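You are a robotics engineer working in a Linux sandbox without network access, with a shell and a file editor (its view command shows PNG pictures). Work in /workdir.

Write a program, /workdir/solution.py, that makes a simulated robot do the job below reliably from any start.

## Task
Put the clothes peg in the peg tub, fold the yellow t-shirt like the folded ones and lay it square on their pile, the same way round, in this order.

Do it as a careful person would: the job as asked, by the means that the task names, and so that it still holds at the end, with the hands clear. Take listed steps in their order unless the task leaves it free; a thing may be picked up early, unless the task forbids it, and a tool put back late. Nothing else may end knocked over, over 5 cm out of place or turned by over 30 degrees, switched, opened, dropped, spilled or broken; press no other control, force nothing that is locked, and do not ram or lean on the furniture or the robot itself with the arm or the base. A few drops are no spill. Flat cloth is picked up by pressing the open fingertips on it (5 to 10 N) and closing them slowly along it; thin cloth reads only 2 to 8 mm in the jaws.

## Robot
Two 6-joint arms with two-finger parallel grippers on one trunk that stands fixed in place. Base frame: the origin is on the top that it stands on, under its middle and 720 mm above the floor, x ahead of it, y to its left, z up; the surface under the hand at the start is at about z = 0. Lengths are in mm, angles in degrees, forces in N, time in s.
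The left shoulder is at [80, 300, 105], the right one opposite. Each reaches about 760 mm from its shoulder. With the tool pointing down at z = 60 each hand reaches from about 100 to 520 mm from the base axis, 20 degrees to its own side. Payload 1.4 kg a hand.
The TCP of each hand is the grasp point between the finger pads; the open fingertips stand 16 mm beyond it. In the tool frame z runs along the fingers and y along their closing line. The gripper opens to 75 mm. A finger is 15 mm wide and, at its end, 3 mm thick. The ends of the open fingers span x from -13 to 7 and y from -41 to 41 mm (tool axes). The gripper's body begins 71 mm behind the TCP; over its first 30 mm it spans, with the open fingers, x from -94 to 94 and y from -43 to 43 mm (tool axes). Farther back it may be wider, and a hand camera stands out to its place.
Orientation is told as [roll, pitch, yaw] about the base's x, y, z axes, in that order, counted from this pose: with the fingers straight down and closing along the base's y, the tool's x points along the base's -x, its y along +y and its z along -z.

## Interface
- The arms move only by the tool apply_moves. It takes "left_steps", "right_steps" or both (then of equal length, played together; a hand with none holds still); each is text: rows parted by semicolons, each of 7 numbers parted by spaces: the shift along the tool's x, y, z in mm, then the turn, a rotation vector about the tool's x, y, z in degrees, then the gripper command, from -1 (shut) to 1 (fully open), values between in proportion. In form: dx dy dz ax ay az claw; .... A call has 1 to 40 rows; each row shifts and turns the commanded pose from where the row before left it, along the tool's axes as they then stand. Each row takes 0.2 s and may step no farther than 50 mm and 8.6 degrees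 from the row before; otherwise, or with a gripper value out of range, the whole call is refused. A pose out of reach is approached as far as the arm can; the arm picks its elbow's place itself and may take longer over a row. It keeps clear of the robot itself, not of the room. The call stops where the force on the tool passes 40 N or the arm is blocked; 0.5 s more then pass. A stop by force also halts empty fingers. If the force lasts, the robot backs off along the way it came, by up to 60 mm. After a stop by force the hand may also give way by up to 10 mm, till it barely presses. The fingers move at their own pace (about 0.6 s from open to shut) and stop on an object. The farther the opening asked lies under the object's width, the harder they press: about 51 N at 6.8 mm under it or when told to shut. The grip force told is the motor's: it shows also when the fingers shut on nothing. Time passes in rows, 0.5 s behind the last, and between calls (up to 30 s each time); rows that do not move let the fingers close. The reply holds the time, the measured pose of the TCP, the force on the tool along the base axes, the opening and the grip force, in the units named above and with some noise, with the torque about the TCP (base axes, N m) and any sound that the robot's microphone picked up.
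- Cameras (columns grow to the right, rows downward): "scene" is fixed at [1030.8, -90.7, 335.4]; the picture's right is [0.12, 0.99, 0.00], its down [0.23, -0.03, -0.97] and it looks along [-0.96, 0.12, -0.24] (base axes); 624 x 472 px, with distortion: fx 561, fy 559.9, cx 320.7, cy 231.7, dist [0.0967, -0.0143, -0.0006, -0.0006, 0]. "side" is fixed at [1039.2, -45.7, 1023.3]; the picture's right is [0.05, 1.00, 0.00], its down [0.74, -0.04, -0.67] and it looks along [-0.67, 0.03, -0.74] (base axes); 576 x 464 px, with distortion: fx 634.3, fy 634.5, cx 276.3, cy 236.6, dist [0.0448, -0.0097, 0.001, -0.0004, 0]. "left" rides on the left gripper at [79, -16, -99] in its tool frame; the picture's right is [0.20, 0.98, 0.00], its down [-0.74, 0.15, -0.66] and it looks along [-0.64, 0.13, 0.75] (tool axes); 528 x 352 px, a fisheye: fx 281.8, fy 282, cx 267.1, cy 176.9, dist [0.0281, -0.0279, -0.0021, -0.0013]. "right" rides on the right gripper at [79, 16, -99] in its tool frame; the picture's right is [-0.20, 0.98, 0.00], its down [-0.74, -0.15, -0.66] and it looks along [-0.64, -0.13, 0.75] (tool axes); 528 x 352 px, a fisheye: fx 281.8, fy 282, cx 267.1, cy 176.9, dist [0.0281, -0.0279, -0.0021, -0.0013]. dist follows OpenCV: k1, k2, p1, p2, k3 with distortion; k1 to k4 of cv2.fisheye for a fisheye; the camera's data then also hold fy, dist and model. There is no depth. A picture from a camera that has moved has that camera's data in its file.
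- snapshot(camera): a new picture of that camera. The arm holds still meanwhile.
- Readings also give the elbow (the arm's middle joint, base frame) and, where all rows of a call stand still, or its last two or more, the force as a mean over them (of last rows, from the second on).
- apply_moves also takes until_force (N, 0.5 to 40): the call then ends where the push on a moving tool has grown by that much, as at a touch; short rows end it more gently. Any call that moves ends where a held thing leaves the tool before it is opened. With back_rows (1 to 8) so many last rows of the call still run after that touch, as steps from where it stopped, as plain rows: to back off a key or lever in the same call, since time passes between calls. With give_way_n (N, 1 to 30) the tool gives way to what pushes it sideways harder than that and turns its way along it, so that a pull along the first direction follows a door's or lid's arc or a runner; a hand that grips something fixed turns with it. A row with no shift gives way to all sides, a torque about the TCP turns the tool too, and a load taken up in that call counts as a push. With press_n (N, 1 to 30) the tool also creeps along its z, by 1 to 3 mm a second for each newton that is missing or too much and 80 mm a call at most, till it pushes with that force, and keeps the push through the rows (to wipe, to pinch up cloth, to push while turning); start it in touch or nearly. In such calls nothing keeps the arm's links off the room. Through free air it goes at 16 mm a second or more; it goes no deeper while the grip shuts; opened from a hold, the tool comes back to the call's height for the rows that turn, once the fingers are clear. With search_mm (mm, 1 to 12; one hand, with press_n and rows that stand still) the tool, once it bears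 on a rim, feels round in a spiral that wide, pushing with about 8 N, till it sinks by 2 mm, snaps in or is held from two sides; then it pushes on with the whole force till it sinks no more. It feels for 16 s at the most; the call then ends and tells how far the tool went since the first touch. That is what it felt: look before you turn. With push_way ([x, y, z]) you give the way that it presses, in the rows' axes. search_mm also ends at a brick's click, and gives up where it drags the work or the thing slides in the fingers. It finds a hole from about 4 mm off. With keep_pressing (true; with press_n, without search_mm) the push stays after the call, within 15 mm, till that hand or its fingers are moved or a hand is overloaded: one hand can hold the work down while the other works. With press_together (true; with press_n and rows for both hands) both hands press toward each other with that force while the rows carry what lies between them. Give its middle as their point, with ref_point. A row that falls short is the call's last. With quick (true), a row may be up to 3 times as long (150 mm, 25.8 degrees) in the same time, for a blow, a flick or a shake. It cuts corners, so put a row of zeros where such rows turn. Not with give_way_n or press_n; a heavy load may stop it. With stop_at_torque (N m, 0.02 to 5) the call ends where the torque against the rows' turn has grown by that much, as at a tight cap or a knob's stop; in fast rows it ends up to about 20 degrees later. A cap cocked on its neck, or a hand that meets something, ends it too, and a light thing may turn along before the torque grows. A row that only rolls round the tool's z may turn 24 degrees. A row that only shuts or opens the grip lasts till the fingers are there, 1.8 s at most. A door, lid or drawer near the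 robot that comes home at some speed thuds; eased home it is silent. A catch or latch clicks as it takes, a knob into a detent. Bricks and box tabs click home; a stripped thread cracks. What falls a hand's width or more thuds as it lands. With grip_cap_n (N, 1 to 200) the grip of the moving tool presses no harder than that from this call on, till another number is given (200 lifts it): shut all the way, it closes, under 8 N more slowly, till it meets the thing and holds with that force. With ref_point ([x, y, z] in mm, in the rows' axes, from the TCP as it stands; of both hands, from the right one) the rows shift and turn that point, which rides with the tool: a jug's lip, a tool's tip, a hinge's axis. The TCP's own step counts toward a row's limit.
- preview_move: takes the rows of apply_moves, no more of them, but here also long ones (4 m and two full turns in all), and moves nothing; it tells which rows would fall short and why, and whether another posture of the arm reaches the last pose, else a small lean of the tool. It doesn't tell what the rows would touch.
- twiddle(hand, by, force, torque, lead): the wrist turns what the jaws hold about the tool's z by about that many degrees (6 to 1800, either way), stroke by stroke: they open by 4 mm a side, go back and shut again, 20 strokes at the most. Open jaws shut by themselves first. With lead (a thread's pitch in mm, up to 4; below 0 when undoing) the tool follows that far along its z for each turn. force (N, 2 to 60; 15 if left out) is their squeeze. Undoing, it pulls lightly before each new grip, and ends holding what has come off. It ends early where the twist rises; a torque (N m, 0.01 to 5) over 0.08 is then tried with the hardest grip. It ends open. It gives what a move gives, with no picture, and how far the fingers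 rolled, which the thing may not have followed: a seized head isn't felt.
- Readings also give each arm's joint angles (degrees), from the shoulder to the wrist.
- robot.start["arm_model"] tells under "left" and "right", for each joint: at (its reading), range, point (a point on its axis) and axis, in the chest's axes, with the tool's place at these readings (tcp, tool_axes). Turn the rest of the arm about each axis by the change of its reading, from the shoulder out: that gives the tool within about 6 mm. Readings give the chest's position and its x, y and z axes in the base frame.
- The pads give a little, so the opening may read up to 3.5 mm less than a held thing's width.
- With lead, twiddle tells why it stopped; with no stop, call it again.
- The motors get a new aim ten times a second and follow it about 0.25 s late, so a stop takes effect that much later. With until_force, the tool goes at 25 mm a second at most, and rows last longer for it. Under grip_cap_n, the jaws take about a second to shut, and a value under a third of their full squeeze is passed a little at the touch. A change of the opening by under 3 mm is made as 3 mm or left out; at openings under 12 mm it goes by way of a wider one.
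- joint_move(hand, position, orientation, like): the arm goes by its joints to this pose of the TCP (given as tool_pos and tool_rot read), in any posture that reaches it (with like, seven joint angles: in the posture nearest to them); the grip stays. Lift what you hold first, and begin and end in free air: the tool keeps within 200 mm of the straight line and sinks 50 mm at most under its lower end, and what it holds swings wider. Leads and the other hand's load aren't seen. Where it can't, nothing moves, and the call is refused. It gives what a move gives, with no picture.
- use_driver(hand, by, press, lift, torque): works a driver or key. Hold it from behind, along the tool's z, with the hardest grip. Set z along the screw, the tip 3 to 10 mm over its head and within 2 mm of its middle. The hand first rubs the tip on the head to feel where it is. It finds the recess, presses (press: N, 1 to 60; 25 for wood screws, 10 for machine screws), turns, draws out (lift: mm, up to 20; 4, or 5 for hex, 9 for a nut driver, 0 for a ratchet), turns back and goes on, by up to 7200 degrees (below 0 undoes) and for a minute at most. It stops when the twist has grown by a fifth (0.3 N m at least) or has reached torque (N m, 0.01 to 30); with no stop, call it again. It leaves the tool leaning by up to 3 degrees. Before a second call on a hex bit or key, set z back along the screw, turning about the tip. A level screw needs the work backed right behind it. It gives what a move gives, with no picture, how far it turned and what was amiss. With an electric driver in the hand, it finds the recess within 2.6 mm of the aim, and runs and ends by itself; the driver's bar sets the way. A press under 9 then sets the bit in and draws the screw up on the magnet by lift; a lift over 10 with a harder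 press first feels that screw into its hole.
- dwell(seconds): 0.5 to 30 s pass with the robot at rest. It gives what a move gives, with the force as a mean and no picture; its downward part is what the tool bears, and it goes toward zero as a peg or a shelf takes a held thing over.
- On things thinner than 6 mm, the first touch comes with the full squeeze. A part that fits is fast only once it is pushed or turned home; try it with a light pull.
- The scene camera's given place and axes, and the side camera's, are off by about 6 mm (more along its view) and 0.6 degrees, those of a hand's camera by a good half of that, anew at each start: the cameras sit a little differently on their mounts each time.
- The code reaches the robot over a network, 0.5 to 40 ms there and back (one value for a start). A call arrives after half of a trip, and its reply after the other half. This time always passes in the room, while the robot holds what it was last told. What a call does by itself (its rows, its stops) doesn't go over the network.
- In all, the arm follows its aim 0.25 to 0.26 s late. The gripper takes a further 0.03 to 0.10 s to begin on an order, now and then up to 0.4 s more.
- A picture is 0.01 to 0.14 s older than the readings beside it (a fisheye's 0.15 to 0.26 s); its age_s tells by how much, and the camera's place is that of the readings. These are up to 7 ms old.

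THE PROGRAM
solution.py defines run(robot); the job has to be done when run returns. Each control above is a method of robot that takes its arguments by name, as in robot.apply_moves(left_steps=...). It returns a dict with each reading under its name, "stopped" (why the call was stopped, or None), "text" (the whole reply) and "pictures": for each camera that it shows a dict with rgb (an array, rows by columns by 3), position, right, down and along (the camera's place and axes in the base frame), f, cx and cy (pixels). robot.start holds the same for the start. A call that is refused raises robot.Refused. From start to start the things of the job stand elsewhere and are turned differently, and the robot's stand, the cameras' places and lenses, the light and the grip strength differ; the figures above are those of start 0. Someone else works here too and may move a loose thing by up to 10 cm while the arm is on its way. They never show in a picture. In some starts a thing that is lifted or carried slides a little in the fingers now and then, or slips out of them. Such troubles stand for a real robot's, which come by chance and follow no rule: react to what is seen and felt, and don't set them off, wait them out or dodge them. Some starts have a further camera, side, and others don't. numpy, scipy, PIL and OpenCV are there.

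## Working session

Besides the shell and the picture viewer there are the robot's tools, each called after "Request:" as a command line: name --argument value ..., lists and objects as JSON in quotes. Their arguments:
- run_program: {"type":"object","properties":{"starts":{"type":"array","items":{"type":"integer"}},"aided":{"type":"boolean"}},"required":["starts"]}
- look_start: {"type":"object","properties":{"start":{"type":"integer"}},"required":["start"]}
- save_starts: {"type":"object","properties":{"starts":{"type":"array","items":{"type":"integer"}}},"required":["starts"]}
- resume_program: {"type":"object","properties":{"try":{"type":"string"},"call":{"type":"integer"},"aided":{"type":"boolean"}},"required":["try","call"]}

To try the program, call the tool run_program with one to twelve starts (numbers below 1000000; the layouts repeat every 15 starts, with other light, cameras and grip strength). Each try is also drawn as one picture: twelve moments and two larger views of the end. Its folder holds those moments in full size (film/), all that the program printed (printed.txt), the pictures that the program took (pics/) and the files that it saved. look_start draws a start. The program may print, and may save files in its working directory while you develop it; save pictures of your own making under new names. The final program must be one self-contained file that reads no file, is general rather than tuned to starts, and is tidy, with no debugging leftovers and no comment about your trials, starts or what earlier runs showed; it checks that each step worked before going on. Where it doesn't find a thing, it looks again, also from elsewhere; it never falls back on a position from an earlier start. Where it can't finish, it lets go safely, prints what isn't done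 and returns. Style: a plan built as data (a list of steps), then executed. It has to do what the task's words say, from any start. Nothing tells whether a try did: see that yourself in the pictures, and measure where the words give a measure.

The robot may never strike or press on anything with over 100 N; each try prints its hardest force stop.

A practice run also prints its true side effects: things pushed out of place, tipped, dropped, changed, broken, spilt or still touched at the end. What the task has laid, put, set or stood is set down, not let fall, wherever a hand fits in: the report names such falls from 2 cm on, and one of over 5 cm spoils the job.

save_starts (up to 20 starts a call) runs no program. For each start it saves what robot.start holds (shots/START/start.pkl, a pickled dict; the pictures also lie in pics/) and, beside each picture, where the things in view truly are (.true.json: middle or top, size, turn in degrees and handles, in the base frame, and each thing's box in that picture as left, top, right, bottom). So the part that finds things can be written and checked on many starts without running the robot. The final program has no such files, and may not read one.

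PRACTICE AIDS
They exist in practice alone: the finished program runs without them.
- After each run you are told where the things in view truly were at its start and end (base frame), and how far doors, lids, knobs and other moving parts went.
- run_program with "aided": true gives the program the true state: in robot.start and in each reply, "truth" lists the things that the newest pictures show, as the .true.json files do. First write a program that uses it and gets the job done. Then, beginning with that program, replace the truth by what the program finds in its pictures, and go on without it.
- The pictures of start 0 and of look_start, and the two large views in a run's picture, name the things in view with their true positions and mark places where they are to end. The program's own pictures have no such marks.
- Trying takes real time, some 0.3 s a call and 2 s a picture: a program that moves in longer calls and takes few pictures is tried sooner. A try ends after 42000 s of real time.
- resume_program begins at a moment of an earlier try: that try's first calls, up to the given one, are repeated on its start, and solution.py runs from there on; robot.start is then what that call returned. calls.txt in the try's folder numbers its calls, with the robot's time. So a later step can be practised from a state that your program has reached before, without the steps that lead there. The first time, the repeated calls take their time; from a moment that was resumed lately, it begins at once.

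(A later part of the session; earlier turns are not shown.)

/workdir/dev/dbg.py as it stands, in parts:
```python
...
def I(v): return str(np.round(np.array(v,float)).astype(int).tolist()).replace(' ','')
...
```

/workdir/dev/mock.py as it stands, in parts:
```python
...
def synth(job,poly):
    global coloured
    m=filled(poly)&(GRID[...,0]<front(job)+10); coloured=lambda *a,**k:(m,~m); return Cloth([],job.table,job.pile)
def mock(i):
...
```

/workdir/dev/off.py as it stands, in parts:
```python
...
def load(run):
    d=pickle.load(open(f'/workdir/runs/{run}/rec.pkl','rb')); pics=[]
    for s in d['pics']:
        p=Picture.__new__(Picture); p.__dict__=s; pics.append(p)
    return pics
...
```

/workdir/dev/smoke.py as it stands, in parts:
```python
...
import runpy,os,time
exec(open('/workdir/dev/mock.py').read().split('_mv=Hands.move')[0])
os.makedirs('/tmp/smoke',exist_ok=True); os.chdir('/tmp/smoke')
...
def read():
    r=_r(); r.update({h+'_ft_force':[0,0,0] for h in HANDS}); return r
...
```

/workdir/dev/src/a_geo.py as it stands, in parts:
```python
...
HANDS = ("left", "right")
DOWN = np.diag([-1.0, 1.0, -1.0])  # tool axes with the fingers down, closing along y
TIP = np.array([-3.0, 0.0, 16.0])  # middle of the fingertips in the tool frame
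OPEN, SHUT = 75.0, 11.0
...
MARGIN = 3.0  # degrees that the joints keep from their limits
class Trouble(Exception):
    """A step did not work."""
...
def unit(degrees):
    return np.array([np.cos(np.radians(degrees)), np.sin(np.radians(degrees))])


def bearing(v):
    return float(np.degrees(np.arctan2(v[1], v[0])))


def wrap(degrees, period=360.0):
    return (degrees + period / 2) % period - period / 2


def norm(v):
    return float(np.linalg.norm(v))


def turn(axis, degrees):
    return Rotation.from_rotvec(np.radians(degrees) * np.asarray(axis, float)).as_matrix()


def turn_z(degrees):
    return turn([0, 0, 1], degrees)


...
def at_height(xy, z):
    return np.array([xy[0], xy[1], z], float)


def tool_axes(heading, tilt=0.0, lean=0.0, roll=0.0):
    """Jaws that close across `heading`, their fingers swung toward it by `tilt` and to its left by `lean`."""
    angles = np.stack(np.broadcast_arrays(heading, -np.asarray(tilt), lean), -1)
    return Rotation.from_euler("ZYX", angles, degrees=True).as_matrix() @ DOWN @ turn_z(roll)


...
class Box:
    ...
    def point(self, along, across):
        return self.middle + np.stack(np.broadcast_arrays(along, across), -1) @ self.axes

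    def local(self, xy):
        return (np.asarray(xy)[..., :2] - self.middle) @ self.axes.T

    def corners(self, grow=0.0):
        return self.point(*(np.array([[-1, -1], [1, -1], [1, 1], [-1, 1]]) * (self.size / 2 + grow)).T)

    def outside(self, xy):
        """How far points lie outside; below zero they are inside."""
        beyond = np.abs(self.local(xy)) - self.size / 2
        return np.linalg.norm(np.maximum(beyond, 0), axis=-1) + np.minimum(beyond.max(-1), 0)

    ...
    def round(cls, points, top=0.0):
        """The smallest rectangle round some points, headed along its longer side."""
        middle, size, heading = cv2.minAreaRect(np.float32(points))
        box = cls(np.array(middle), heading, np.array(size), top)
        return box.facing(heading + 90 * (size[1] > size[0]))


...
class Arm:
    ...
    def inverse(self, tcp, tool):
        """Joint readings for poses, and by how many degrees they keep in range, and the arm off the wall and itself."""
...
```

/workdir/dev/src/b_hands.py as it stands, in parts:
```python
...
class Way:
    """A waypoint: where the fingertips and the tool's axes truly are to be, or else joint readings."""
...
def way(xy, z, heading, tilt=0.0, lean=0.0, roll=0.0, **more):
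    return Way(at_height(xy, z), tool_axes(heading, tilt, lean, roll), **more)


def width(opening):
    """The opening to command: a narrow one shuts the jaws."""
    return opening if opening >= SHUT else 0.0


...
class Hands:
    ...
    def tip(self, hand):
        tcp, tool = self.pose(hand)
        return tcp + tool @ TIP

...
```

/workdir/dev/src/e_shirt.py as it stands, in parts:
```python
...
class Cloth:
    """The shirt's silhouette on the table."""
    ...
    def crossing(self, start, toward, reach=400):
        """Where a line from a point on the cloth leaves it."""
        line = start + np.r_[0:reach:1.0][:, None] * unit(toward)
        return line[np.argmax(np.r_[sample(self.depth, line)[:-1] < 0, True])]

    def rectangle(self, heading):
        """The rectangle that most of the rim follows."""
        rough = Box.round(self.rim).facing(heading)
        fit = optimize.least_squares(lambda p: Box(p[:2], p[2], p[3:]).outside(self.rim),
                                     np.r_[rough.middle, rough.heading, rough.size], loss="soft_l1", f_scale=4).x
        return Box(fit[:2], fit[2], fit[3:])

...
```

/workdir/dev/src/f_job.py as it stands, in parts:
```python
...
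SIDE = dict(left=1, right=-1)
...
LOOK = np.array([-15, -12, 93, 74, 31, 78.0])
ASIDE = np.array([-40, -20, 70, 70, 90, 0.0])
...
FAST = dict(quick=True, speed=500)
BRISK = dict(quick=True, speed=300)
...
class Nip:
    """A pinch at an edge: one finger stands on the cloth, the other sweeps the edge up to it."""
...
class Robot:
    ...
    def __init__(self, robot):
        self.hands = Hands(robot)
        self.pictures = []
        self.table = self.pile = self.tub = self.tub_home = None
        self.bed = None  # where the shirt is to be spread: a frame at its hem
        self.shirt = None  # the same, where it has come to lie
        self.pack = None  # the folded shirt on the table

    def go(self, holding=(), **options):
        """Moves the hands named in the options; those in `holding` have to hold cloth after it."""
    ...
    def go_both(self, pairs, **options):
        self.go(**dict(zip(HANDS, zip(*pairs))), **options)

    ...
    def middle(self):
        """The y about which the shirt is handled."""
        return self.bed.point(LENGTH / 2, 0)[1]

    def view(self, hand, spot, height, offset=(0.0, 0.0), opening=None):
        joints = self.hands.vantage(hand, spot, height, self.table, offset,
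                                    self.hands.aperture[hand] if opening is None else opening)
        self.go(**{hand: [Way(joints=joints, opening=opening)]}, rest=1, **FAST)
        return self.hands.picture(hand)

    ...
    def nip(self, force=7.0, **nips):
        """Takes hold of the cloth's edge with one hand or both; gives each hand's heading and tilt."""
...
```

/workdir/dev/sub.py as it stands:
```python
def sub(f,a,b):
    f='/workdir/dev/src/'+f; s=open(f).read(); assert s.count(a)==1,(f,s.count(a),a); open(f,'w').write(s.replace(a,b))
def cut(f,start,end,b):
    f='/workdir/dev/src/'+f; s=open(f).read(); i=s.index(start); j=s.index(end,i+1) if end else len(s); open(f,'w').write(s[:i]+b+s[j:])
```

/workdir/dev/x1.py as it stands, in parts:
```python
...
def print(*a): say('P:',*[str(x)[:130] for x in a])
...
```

View /workdir/view/a.png

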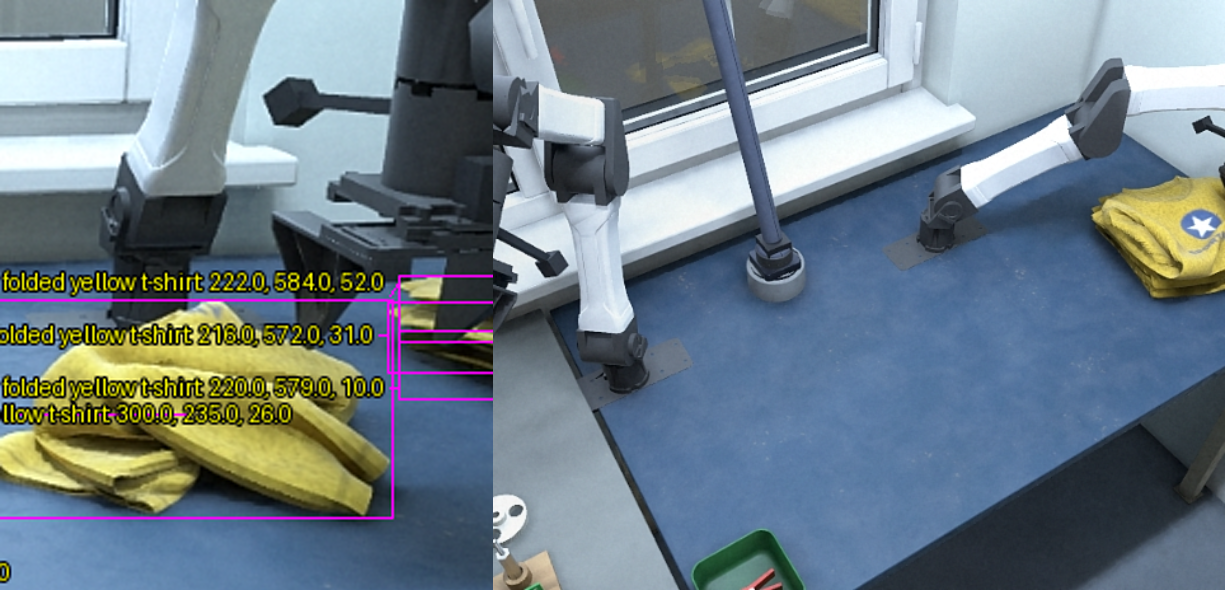

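```bash
cd /workdir/dev; cat > /tmp/q.py <<'EOF'
exec(open('/workdir/dev/off.py').read())
S=pickle.load(open(sorted(glob.glob('/workdir/shots/*/start.pkl'))[0],'rb')); ims=[]
for cam in 'scene','side':
    d=S['pictures'][cam]; im=d['rgb'][...,::-1].copy(); R=np.array([d['right'],d['down'],d['along']])
    tcp=np.array(S['right_tool_pos']); T=Rotation.from_euler('xyz',S['right_tool_rot'],degrees=True).as_matrix()@DOWN
    def pr(P):
        q=(tcp+np.array(P,float)@T.T-d['position'])@R.T; return cv2.projectPoints(q,np.zeros(3),np.zeros(3),np.array([[d['f'],0,d['cx']],[0,d['fy'],d['cy']],[0,0,1]]),np.array(d['dist'],float))[0][:,0]
    k=3; c=pr([[0,0,-60]])[0]; x0,y0=int(max(c[0]-110,0)),int(max(c[1]-100,0)); im=cv2.resize(im[y0:y0+200,x0:x0+220],None,fx=k,fy=k,interpolation=cv2.INTER_CUBIC)
    cv2.polylines(im,[np.int32((pr([[94,43,-71],[94,-43,-71],[-94,-43,-71],[-94,43,-71]])-[x0,y0])*k)],True,(0,0,255),1)
    for p in pr([[-3,39,16],[-3,-39,16],[79,16,-99]]): cv2.circle(im,tuple(np.int32((p-[x0,y0])*k)),4,(0,255,0),-1)
    ims.append(im)
cv2.imwrite('/workdir/view/a.png',np.hstack(ims))
EOF
python3 /tmp/q.py
```

```text
(no output)
```

View /workdir/view/a.png

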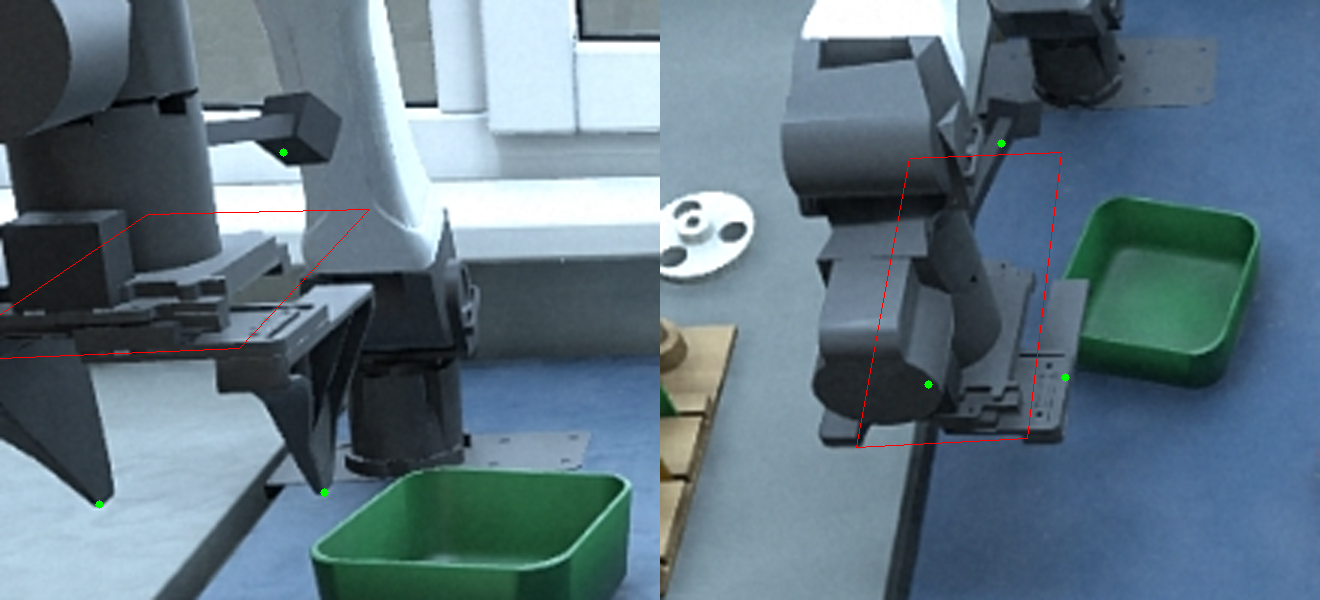

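```bash
cd /workdir/dev; cp src/i_pile.py old/i_pile_drag.py; cat > src/i_pile.py <<'EOF'


# ---------------------------------------------------------------- sliding the pile

SOLID = np.array([18.0, 10.0])  # the pile's shirts are so much longer and wider than they look
SPIN = 87.0  # the mean distance of the pile's weight from its middle
BODY = np.array([[-94, 43, -71], [-94, -43, -71], [-94, 43, -101], [-94, -43, -101], [95, 0, -110]])  # of the gripper


def slid(pile, course, turned, share):
    """Where the pile is, part of the way along an even shift and turn."""
    stretch = share * np.sinc(share * turned / 360) / np.sinc(turned / 360)
    return replace(pile, middle=pile.middle + stretch * turn_z((share - 1) * turned / 2)[:2, :2] @ course,
                   heading=pile.heading + share * turned)


def pushing(job, place, toward, offset, flip, lead, back=0.0):
    """The open fingers behind the pile, their tips leading by `lead` degrees or as near to that as the arm and the wall allow."""
    heading, depth = place.heading + toward, (place.size + SOLID)[toward // 90 % 2] / 2
    leads = np.r_[lead:-28:-2.0]
    tools = tool_axes(heading + 180, -leads) if flip else tool_axes(heading, leads + 13)
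    behind = depth + 10 + back + place.top * np.tan(np.radians(np.maximum(-leads, 0)))
    tips = np.c_[place.middle + offset * unit(heading + 90) - behind[:, None] * unit(heading), np.full(len(leads), 8.0)]
    tcps = tips - tools @ TIP
    body = job.table.local(tcps[:, None] + BODY @ tools.transpose(0, 2, 1)) + job.table.size * [0.5, -0.5]
    fits = (job.hands.arms["left"].inverse(tcps, tools)[1] > MARGIN + 1) & (body[..., 0].min(1) > 30) & (body[..., 1].max(1) < -5)
    return Way(tips[fits.argmax()], tools[fits.argmax()]) if fits.any() else None


def plan_push(job, goal, lead):
    """The steady push that brings the pile nearest to a goal: its waypoints, and where it leaves the pile."""
    pile, column = job.pile, job.hands.arms["left"].base
    toward, slant, turned, length = (a.ravel() for a in np.meshgrid(np.r_[0:360:90], np.r_[-28:29:4.0], np.r_[-40:41:4.0], np.r_[15:440:15.0]))
    courses = length[:, None] * unit(pile.heading + toward + slant + turned / 2).T
    offsets = -SPIN ** 2 * np.radians(turned) / length - (pile.size + SOLID)[toward // 90 % 2] / 2 * np.tan(np.radians(slant))
    costs = (np.linalg.norm(pile.middle + courses - goal.middle, axis=1) ** 2 + (2 * (pile.heading + turned - goal.heading)) ** 2
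             + (slant / 1.5) ** 2 + (offsets / 4) ** 2)
    for index in [index for index in costs.argsort() if abs(offsets[index]) < 60][:3000]:
        places = [slid(pile, courses[index], turned[index], share) for share in np.linspace(0, 1, 9)]
        if min(place.outside(column) for place in places) < min(75, pile.outside(column) - 2):
            continue
        for flip in True, False:
            stance = toward[index], offsets[index], flip, lead
            ways = [pushing(job, places[0], *stance, back=18), *(pushing(job, place, *stance) for place in places[1:]),
                    pushing(job, places[-1], *stance, back=18)]
            if all(ways):
                return ways, places[-1]
    raise Trouble("the left hand can't get behind the pile")


def slide_pile(job, goal, within, lead):
    """Pushes the pile along the table with the open fingers, till it stands on a goal."""
    for _ in range(5):
        if norm(job.pile.middle - goal.middle) < within and abs(job.pile.heading - goal.heading) < within / 2:
            return
        (first, *ways, last), place = plan_push(job, goal, lead)

        def above(way, z):
            return Way(at_height(way.tip, z), way.tool, OPEN)

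        job.go(left=[above(first, 190), above(first, 110)], right=[Way(joints=ASIDE), Way()], **FAST)
        job.go(left=[above(first, 60)])
        job.go(left=[first], fine=True, speed=120)
        job.go(left=[*ways, last], fine=True, touching=True, speed=110)
        job.go(left=[above(last, 170)], **BRISK)
        job.pile = place
        job.pile = look_at_pile(job, place) or place
    raise Trouble("the pile doesn't stand where it should")


def bring_pile(job):
    """Slides the pile up beside the folded shirt, where both hands reach it."""
    job.pile = look_at_pile(job, job.pile) or job.pile
    job.pile_home = job.pile_home or job.pile
    goal = replace(job.pile, middle=np.array([305, max(job.pack.middle[1] + 280, 240)]), heading=-8.0)
    slide_pile(job, goal, 30, 0)


def put_pile_back(job):
    if job.pile_home:
        slide_pile(job, job.pile_home, 18, 14)


# ---------------------------------------------------------------- on to the pile

PACK_HEIGHT = 18.0


def find_pack(job):
    """The folded shirt's silhouette and its rectangle, as seen from right above."""
    job.go(right=[Way(joints=ASIDE)], **FAST)
    picture = job.view("left", at_height(job.pack.middle, 0), 430, opening=0)
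    cloth = Cloth([picture], job.table, job.pile, PACK_HEIGHT)
    job.pack = cloth.rectangle(job.pack.heading)
    return cloth, job.pack


def check_pack(job):
    """The folded shirt has to be of the pile's size, with nothing sticking out and the print in its place."""
    cloth, pack = find_pack(job)
    if not (215 < pack.size[0] < 262 and 192 < pack.size[1] < 236):
        raise Trouble("the folded t-shirt isn't of the size of those on the pile")
    if pack.outside(cloth.rim).max() > 15:
        raise Trouble("something sticks out of the folded t-shirt")
    if cloth.badge is None or np.any(np.abs(pack.local(cloth.badge) - [25, -5]) > 22):
        raise Trouble("the folded t-shirt's front doesn't lie square on top")


def lay_on_pile(job, grip=45, depth=44):
    """Both hands take all layers at the collar's end, hang the fold over the pile's far edge and lay the rest down."""
    hands, pile, (cloth, pack) = job.hands, job.pile, find_pack(job)
    job.go(left=[Way(joints=LOOK)], **FAST)
    held = pack.point(grip - pack.size[0] / 2, 0)
    job.nip(10.0, **{hand: Nip(cloth.crossing(held, pack.heading + side * 90), pack.heading - side * 90, pack.heading, depth, 6)
                     for hand, side in SIDE.items()})
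    tips = np.array([pack.local(hands.tip(hand)) for hand in HANDS])
    radius, top = pack.size[0] / 2 - tips[:, 0].mean(), pile.top + 7

    def pair(frame, angle, z, wider=3.0, **more):
        """Both hands, with the pack raised about its fold."""
        cos, sin = unit(angle)
        return tuple(way(frame.point(tip[0] + radius * (1 - cos) - 8 * sin, tip[1] + side * wider), z + radius * sin,
                         frame.heading, 25 * sin, -side * 20 * cos, **more) for tip, side in zip(tips, (1, -1)))

    job.go_both([pair(pack, 15, 12), pair(pack, 40, 20), pair(pack, 60, 60), pair(pack, 75, top + 30)], holding=HANDS, speed=150)
    job.go_both([pair(pile, 90, top + 25)], holding=HANDS, speed=130, rest=2)
    job.go_both([pair(pile, angle, top + z) for angle, z in ((90, -5), (70, 0), (50, 4), (30, 10), (15, 14))], holding=HANDS, speed=150)
    job.go_both([pair(pile, 0, top + 14)], fine=True, speed=120)
    job.go_both([pair(pile, 0, top + 16, depth / 2 - 4, opening=depth - 6, rows=3), pair(pile, 0, top + 22, depth - 4),
                 pair(pile, 0, top + 100, depth)], fine=True, speed=130)


def check_pile(job):
    pass


def take_off_pile(job):
    pass
EOF
cat > /tmp/ed3.py <<'EOF'
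exec(open('/workdir/dev/sub.py').read())
sub('f_job.py','self.table = self.pile = self.tub = self.tub_home = None','self.table = self.pile = self.pile_home = self.tub = self.tub_home = None')
sub('b_hands.py','return opening if opening >= SHUT else 0.0','return min(opening, OPEN) if opening >= SHUT else 0.0')
EOF
python3 /tmp/ed3.py
cat > t_push.py <<'EOF'
exec(open('/workdir/dev/mock.py').read())
import time
def look_at_pile(job,p): return p
_pp=plan_push
def plan_push(job,goal,lead):
    t=time.time(); w,p=_pp(job,goal,lead); a=job.pile; c=p.middle-a.middle
    tl=[round(np.degrees(np.arccos(-x.tool[2,2]))) for x in w]
    print('   push',I(a.middle),round(a.heading),'->',I(p.middle),round(p.heading),'slant',round(wrap(bearing(c)-(a.heading+p.heading)/2,90)),'at',I(a.local(w[0].tip)),'tilt',tl[0],tl[5],tl[-1],f'{time.time()-t:.1f}s'); return w,p
for i in map(int,sys.argv[1:]):
    job=mock(i); print('layout',i); wall={1:780,7:587,14:587}.get(i,825); r=job.table.corners()[0,1]; job.table.middle[1]=(wall+r)/2; job.table.size[1]=wall-r
    job.pack=replace(job.bed,middle=job.bed.point(220 if i!=14 else 150,0),size=np.array([230,220.])); synth(job,job.pack.corners())
    try: bring_pile(job); lay_on_pile(job); put_pile_back(job)
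    except Trouble as t: print('TROUBLE',t)
EOF
ANG=14 python3 t_push.py 0 1 2 3 4 5 6 7 8 9 10 11 12 13 14 2>&1 | cut -c1-130
```

```text
/workdir/dev/t_push.py:7: RuntimeWarning: invalid value encountered in arccos
  tl=[round(np.degrees(np.arccos(-x.tool[2,2]))) for x in w]
layout 0
   push [222, 584] 11 -> [304, 280] -5 slant 12 at [-16, 136] tilt 0 0 0 0.0s
   slide_pile left way0 [180, 714, 190] shift 0 turn 20
   lay_on_pile right way0 [404, 185, 273] shift 0 turn 44
   lay_on_pile right way0 [404, 185, 243] shift 0 turn 38
   lay_on_pile right way1 [341, 191, 237] shift 0 turn 28
   lay_on_pile right way2 [287, 195, 208] shift 0 turn 16
   lay_on_pile left way2 [243, 412, 162] shift 0 turn 18
   push [304, 280] -5 -> [222, 584] 11 slant 12 at [30, -136] tilt 14 14 14 0.0s
   slide_pile left way0 [321, 142, 190] shift 0 turn 18
layout 1
   push [256, 515] 25 -> [310, 281] -7 slant 4 at [10, 136] tilt 0 0 0 0.0s
   lay_on_pile right way0 [407, 183, 273] shift 0 turn 44
   lay_on_pile right way0 [407, 183, 243] shift 0 turn 40
   lay_on_pile right way1 [344, 191, 237] shift 0 turn 28
   lay_on_pile right way2 [290, 197, 208] shift 0 turn 18
   lay_on_pile left way2 [254, 415, 162] shift 0 turn 18
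   push [310, 281] -7 -> [256, 515] 25 slant 4 at [25, -135] tilt 14 14 14 0.0s
   slide_pile left way0 [318, 144, 190] shift 0 turn 18
layout 2
   push [237, 533] -20 -> [311, 273] 12 slant 20 at [-55, 135] tilt 0 0 0 0.0s
   slide_pile left way0 [232, 679, 190] shift 0 turn 20
   push [311, 273] 12 -> [301, 302] -4 slant 16 at [-40, -136] tilt 0 0 0 0.0s
   lay_on_pile right way0 [403, 209, 273] shift 0 turn 46
   lay_on_pile right way0 [403, 209, 243] shift 0 turn 42
   lay_on_pile right way1 [340, 213, 237] shift 0 turn 32
   lay_on_pile right way2 [286, 217, 208] shift 0 turn 20
   lay_on_pile left way2 [238, 433, 162] shift 0 turn 20
   push [301, 302] -4 -> [243, 535] -16 slant 24 at [41, -136] tilt 13 27 27 0.0s
   slide_pile left way0 [333, 164, 190] shift 0 turn 14
layout 3
   push [198, 532] -5 -> [343, 270] 15 slant 24 at [-57, 136] tilt 0 0 0 0.1s
   slide_pile left way0 [153, 672, 190] shift 0 turn 16
Traceback (most recent call last):
  File "/workdir/dev/t_push.py", line 12, in <module>
    try: bring_pile(job); lay_on_pile(job); put_pile_back(job)
         ~~~~~~~~~~^^^^^
  File "<string>", line 1633, in bring_pile
  File "<string>", line 1613, in slide_pile
  File "/workdir/dev/t_push.py", line 7, in plan_push
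    tl=[round(np.degrees(np.arccos(-x.tool[2,2]))) for x in w]
        ~~~~~^^^^^^^^^^^^^^^^^^^^^^^^^^^^^^^^^^^^^
ValueError: cannot convert float NaN to integer
```

```bash
cd /workdir; ls; ls dev dev/src; wc -l dev/src/*.py; cat dev/src/i_pile.py dev/src/j_plan.py
```

```text
dev
pics
runs
shots
solution.py
start0
view
dev:
cam.py
chk1.py
dbg.py
harness.py
kin.py
lint.py
looks.py
mk.py
mock.py
mont.py
off.py
old
onp.py
packs.py
pick.py
pk.py
pv.py
raw.py
rows.py
seq.py
show.py
smoke.py
src
strips.py
sub.py
sum.sh
sum2.py
survey_runs.pkl
t1.py
t_appr.py
t_cal.py
t_cal2.py
t_cal3.py
t_find.py
t_fit.py
t_hem.py
t_ik.py
t_lie.py
t_mock.py
t_neck.py
t_neck2.py
t_neck3.py
t_path.py
t_peg.py
t_pile.py
t_pose.py
t_push.py
t_star.py
t_table.py
top.py
x0.py
x1.py
x2.py
x2_side.py

dev/src:
a_geo.py
b_hands.py
c_calib.py
d_vision.py
e_shirt.py
f_job.py
g_spread.py
h_fold.py
i_pile.py
j_plan.py
  301 dev/src/a_geo.py
  216 dev/src/b_hands.py
  124 dev/src/c_calib.py
  176 dev/src/d_vision.py
   88 dev/src/e_shirt.py
  309 dev/src/f_job.py
  248 dev/src/g_spread.py
   95 dev/src/h_fold.py
  138 dev/src/i_pile.py
   75 dev/src/j_plan.py
 1770 total


# ---------------------------------------------------------------- sliding the pile

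SOLID = np.array([18.0, 10.0])  # the pile's shirts are so much longer and wider than they look
SPIN = 87.0  # the mean distance of the pile's weight from its middle
BODY = np.array([[-94, 43, -71], [-94, -43, -71], [-94, 43, -101], [-94, -43, -101], [95, 0, -110]])  # of the gripper


def slid(pile, course, turned, share):
    """Where the pile is, part of the way along an even shift and turn."""
    stretch = share * np.sinc(share * turned / 360) / np.sinc(turned / 360)
    return replace(pile, middle=pile.middle + stretch * turn_z((share - 1) * turned / 2)[:2, :2] @ course,
                   heading=pile.heading + share * turned)


def pushing(job, place, toward, offset, flip, lead, back=0.0):
    """The open fingers behind the pile, their tips leading by `lead` degrees or as near to that as the arm and the wall allow."""
    heading, depth = place.heading + toward, (place.size + SOLID)[toward // 90 % 2] / 2
    leads = np.r_[lead:-28:-2.0]
    tools = tool_axes(heading + 180, -leads) if flip else tool_axes(heading, leads + 13)
    behind = depth + 10 + back + place.top * np.tan(np.radians(np.maximum(-leads, 0)))
    tips = np.c_[place.middle + offset * unit(heading + 90) - behind[:, None] * unit(heading), np.full(len(leads), 8.0)]
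    tcps = tips - tools @ TIP
    body = job.table.local(tcps[:, None] + BODY @ tools.transpose(0, 2, 1)) + job.table.size * [0.5, -0.5]
    fits = (job.hands.arms["left"].inverse(tcps, tools)[1] > MARGIN + 1) & (body[..., 0].min(1) > 30) & (body[..., 1].max(1) < -5)
    return Way(tips[fits.argmax()], tools[fits.argmax()]) if fits.any() else None


def plan_push(job, goal, lead):
    """The steady push that brings the pile nearest to a goal: its waypoints, and where it leaves the pile."""
    pile, column = job.pile, job.hands.arms["left"].base
    toward, slant, turned, length = (a.ravel() for a in np.meshgrid(np.r_[0:360:90], np.r_[-28:29:4.0], np.r_[-40:41:4.0], np.r_[15:440:15.0]))
    courses = length[:, None] * unit(pile.heading + toward + slant + turned / 2).T
    offsets = -SPIN ** 2 * np.radians(turned) / length - (pile.size + SOLID)[toward // 90 % 2] / 2 * np.tan(np.radians(slant))
    costs = (np.linalg.norm(pile.middle + courses - goal.middle, axis=1) ** 2 + (2 * (pile.heading + turned - goal.heading)) ** 2
             + (slant / 1.5) ** 2 + (offsets / 4) ** 2)
    for index in [index for index in costs.argsort() if abs(offsets[index]) < 60][:3000]:
        places = [slid(pile, courses[index], turned[index], share) for share in np.linspace(0, 1, 9)]
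        if min(place.outside(column) for place in places) < min(75, pile.outside(column) - 2):
            continue
        for flip in True, False:
            stance = toward[index], offsets[index], flip, lead
            ways = [pushing(job, places[0], *stance, back=18), *(pushing(job, place, *stance) for place in places[1:]),
                    pushing(job, places[-1], *stance, back=18)]
            if all(ways):
                return ways, places[-1]
    raise Trouble("the left hand can't get behind the pile")


def slide_pile(job, goal, within, lead):
    """Pushes the pile along the table with the open fingers, till it stands on a goal."""
    for _ in range(5):
        if norm(job.pile.middle - goal.middle) < within and abs(job.pile.heading - goal.heading) < within / 2:
            return
        (first, *ways, last), place = plan_push(job, goal, lead)

        def above(way, z):
            return Way(at_height(way.tip, z), way.tool, OPEN)

        job.go(left=[above(first, 190), above(first, 110)], right=[Way(joints=ASIDE), Way()], **FAST)
        job.go(left=[above(first, 60)])
        job.go(left=[first], fine=True, speed=120)
        job.go(left=[*ways, last], fine=True, touching=True, speed=110)
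        job.go(left=[above(last, 170)], **BRISK)
        job.pile = place
        job.pile = look_at_pile(job, place) or place
    raise Trouble("the pile doesn't stand where it should")


def bring_pile(job):
    """Slides the pile up beside the folded shirt, where both hands reach it."""
    job.pile = look_at_pile(job, job.pile) or job.pile
    job.pile_home = job.pile_home or job.pile
    goal = replace(job.pile, middle=np.array([305, max(job.pack.middle[1] + 280, 240)]), heading=-8.0)
    slide_pile(job, goal, 30, 0)


def put_pile_back(job):
    if job.pile_home:
        slide_pile(job, job.pile_home, 18, 14)


# ---------------------------------------------------------------- on to the pile

PACK_HEIGHT = 18.0


def find_pack(job):
    """The folded shirt's silhouette and its rectangle, as seen from right above."""
    job.go(right=[Way(joints=ASIDE)], **FAST)
    picture = job.view("left", at_height(job.pack.middle, 0), 430, opening=0)
    cloth = Cloth([picture], job.table, job.pile, PACK_HEIGHT)
    job.pack = cloth.rectangle(job.pack.heading)
    return cloth, job.pack


def check_pack(job):
    """The folded shirt has to be of the pile's size, with nothing sticking out and the print in its place."""
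    cloth, pack = find_pack(job)
    if not (215 < pack.size[0] < 262 and 192 < pack.size[1] < 236):
        raise Trouble("the folded t-shirt isn't of the size of those on the pile")
    if pack.outside(cloth.rim).max() > 15:
        raise Trouble("something sticks out of the folded t-shirt")
    if cloth.badge is None or np.any(np.abs(pack.local(cloth.badge) - [25, -5]) > 22):
        raise Trouble("the folded t-shirt's front doesn't lie square on top")


def lay_on_pile(job, grip=45, depth=44):
    """Both hands take all layers at the collar's end, hang the fold over the pile's far edge and lay the rest down."""
    hands, pile, (cloth, pack) = job.hands, job.pile, find_pack(job)
    job.go(left=[Way(joints=LOOK)], **FAST)
    held = pack.point(grip - pack.size[0] / 2, 0)
    job.nip(10.0, **{hand: Nip(cloth.crossing(held, pack.heading + side * 90), pack.heading - side * 90, pack.heading, depth, 6)
                     for hand, side in SIDE.items()})
    tips = np.array([pack.local(hands.tip(hand)) for hand in HANDS])
    radius, top = pack.size[0] / 2 - tips[:, 0].mean(), pile.top + 7

    def pair(frame, angle, z, wider=3.0, **more):
        """Both hands, with the pack raised about its fold."""
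        cos, sin = unit(angle)
        return tuple(way(frame.point(tip[0] + radius * (1 - cos) - 8 * sin, tip[1] + side * wider), z + radius * sin,
                         frame.heading, 25 * sin, -side * 20 * cos, **more) for tip, side in zip(tips, (1, -1)))

    job.go_both([pair(pack, 15, 12), pair(pack, 40, 20), pair(pack, 60, 60), pair(pack, 75, top + 30)], holding=HANDS, speed=150)
    job.go_both([pair(pile, 90, top + 25)], holding=HANDS, speed=130, rest=2)
    job.go_both([pair(pile, angle, top + z) for angle, z in ((90, -5), (70, 0), (50, 4), (30, 10), (15, 14))], holding=HANDS, speed=150)
    job.go_both([pair(pile, 0, top + 14)], fine=True, speed=120)
    job.go_both([pair(pile, 0, top + 16, depth / 2 - 4, opening=depth - 6, rows=3), pair(pile, 0, top + 22, depth - 4),
                 pair(pile, 0, top + 100, depth)], fine=True, speed=130)


def check_pile(job):
    pass


def take_off_pile(job):
    pass


# ---------------------------------------------------------------- the plan

def clear_hands(job):
    job.go(**{hand: [Way(joints=LOOK, opening=OPEN)] for hand in HANDS}, **FAST)


@dataclass
class Step:
    """A step raises Trouble where it finds that it hasn't worked; the plan then goes back and tries again."""
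    aim: str
    action: object
    tries: int = 3
    back_to: object = None  # the action to go on with after a failure, if not the step's own
    remedy: object = None  # what has to be done before that
    needed: bool = True  # whether the steps after it depend on it


PLAN = [
    Step("find the table", look_round),
    Step("find the pile", find_the_pile, back_to=look_round),
    Step("put the clothes peg in the peg tub", put_peg_in_tub, tries=6),
    Step("set the peg tub aside", make_room, back_to=put_peg_in_tub, needed=False),
    Step("spread the t-shirt out", spread_shirt, tries=2),
    Step("fold the t-shirt's sides in", fold_sides, tries=6, back_to=spread_shirt),
    Step("fold the t-shirt in half", fold_in_half, tries=5, back_to=fold_sides),
    Step("get the t-shirt folded like those on the pile", check_pack, tries=6, back_to=spread_shirt, needed=False),
    Step("lay the t-shirt on the pile", lay_on_pile, tries=4, back_to=check_pack),
    Step("get the t-shirt square on the pile", check_pile, tries=4, back_to=spread_shirt, remedy=take_off_pile),
]
TIDY_UP = [
    Step("put the peg tub back", put_tub_back, tries=4, needed=False),
    Step("take the hands clear", clear_hands),
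]


def attempt(job, action):
    """Tells whether an action worked; where it didn't, the hands let go safely."""
    for work in action, Robot.recover:
        try:
            work(job)
            return work is action
        except (Trouble, job.hands.robot.Refused) as trouble:
            print(f"Trouble: {trouble}.")
    return False


def execute(job, plan):
    """Works through a plan; gives the aims that it didn't reach."""
    actions, failures, undone, index = [step.action for step in plan], [0] * len(plan), {}, 0
    while index < len(plan):
        step = plan[index]
        undone.pop(index, None)
        if attempt(job, step.action):
            index += 1
            continue
        failures[index] += 1
        if failures[index] < step.tries:
            if step.remedy:
                attempt(job, step.remedy)
            index = actions.index(step.back_to or step.action)
        elif step.needed:
            undone.update({later: plan[later].aim for later in range(index, len(plan))})
            break
        else:
            undone[index] = step.aim
            index += 1
    return list(undone.values())


def run(robot):
    job = Robot(robot)
    undone = execute(job, PLAN) + execute(job, TIDY_UP)
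    print("Not done: " + "; ".join(undone) + "." if undone else "The job is done.")
```

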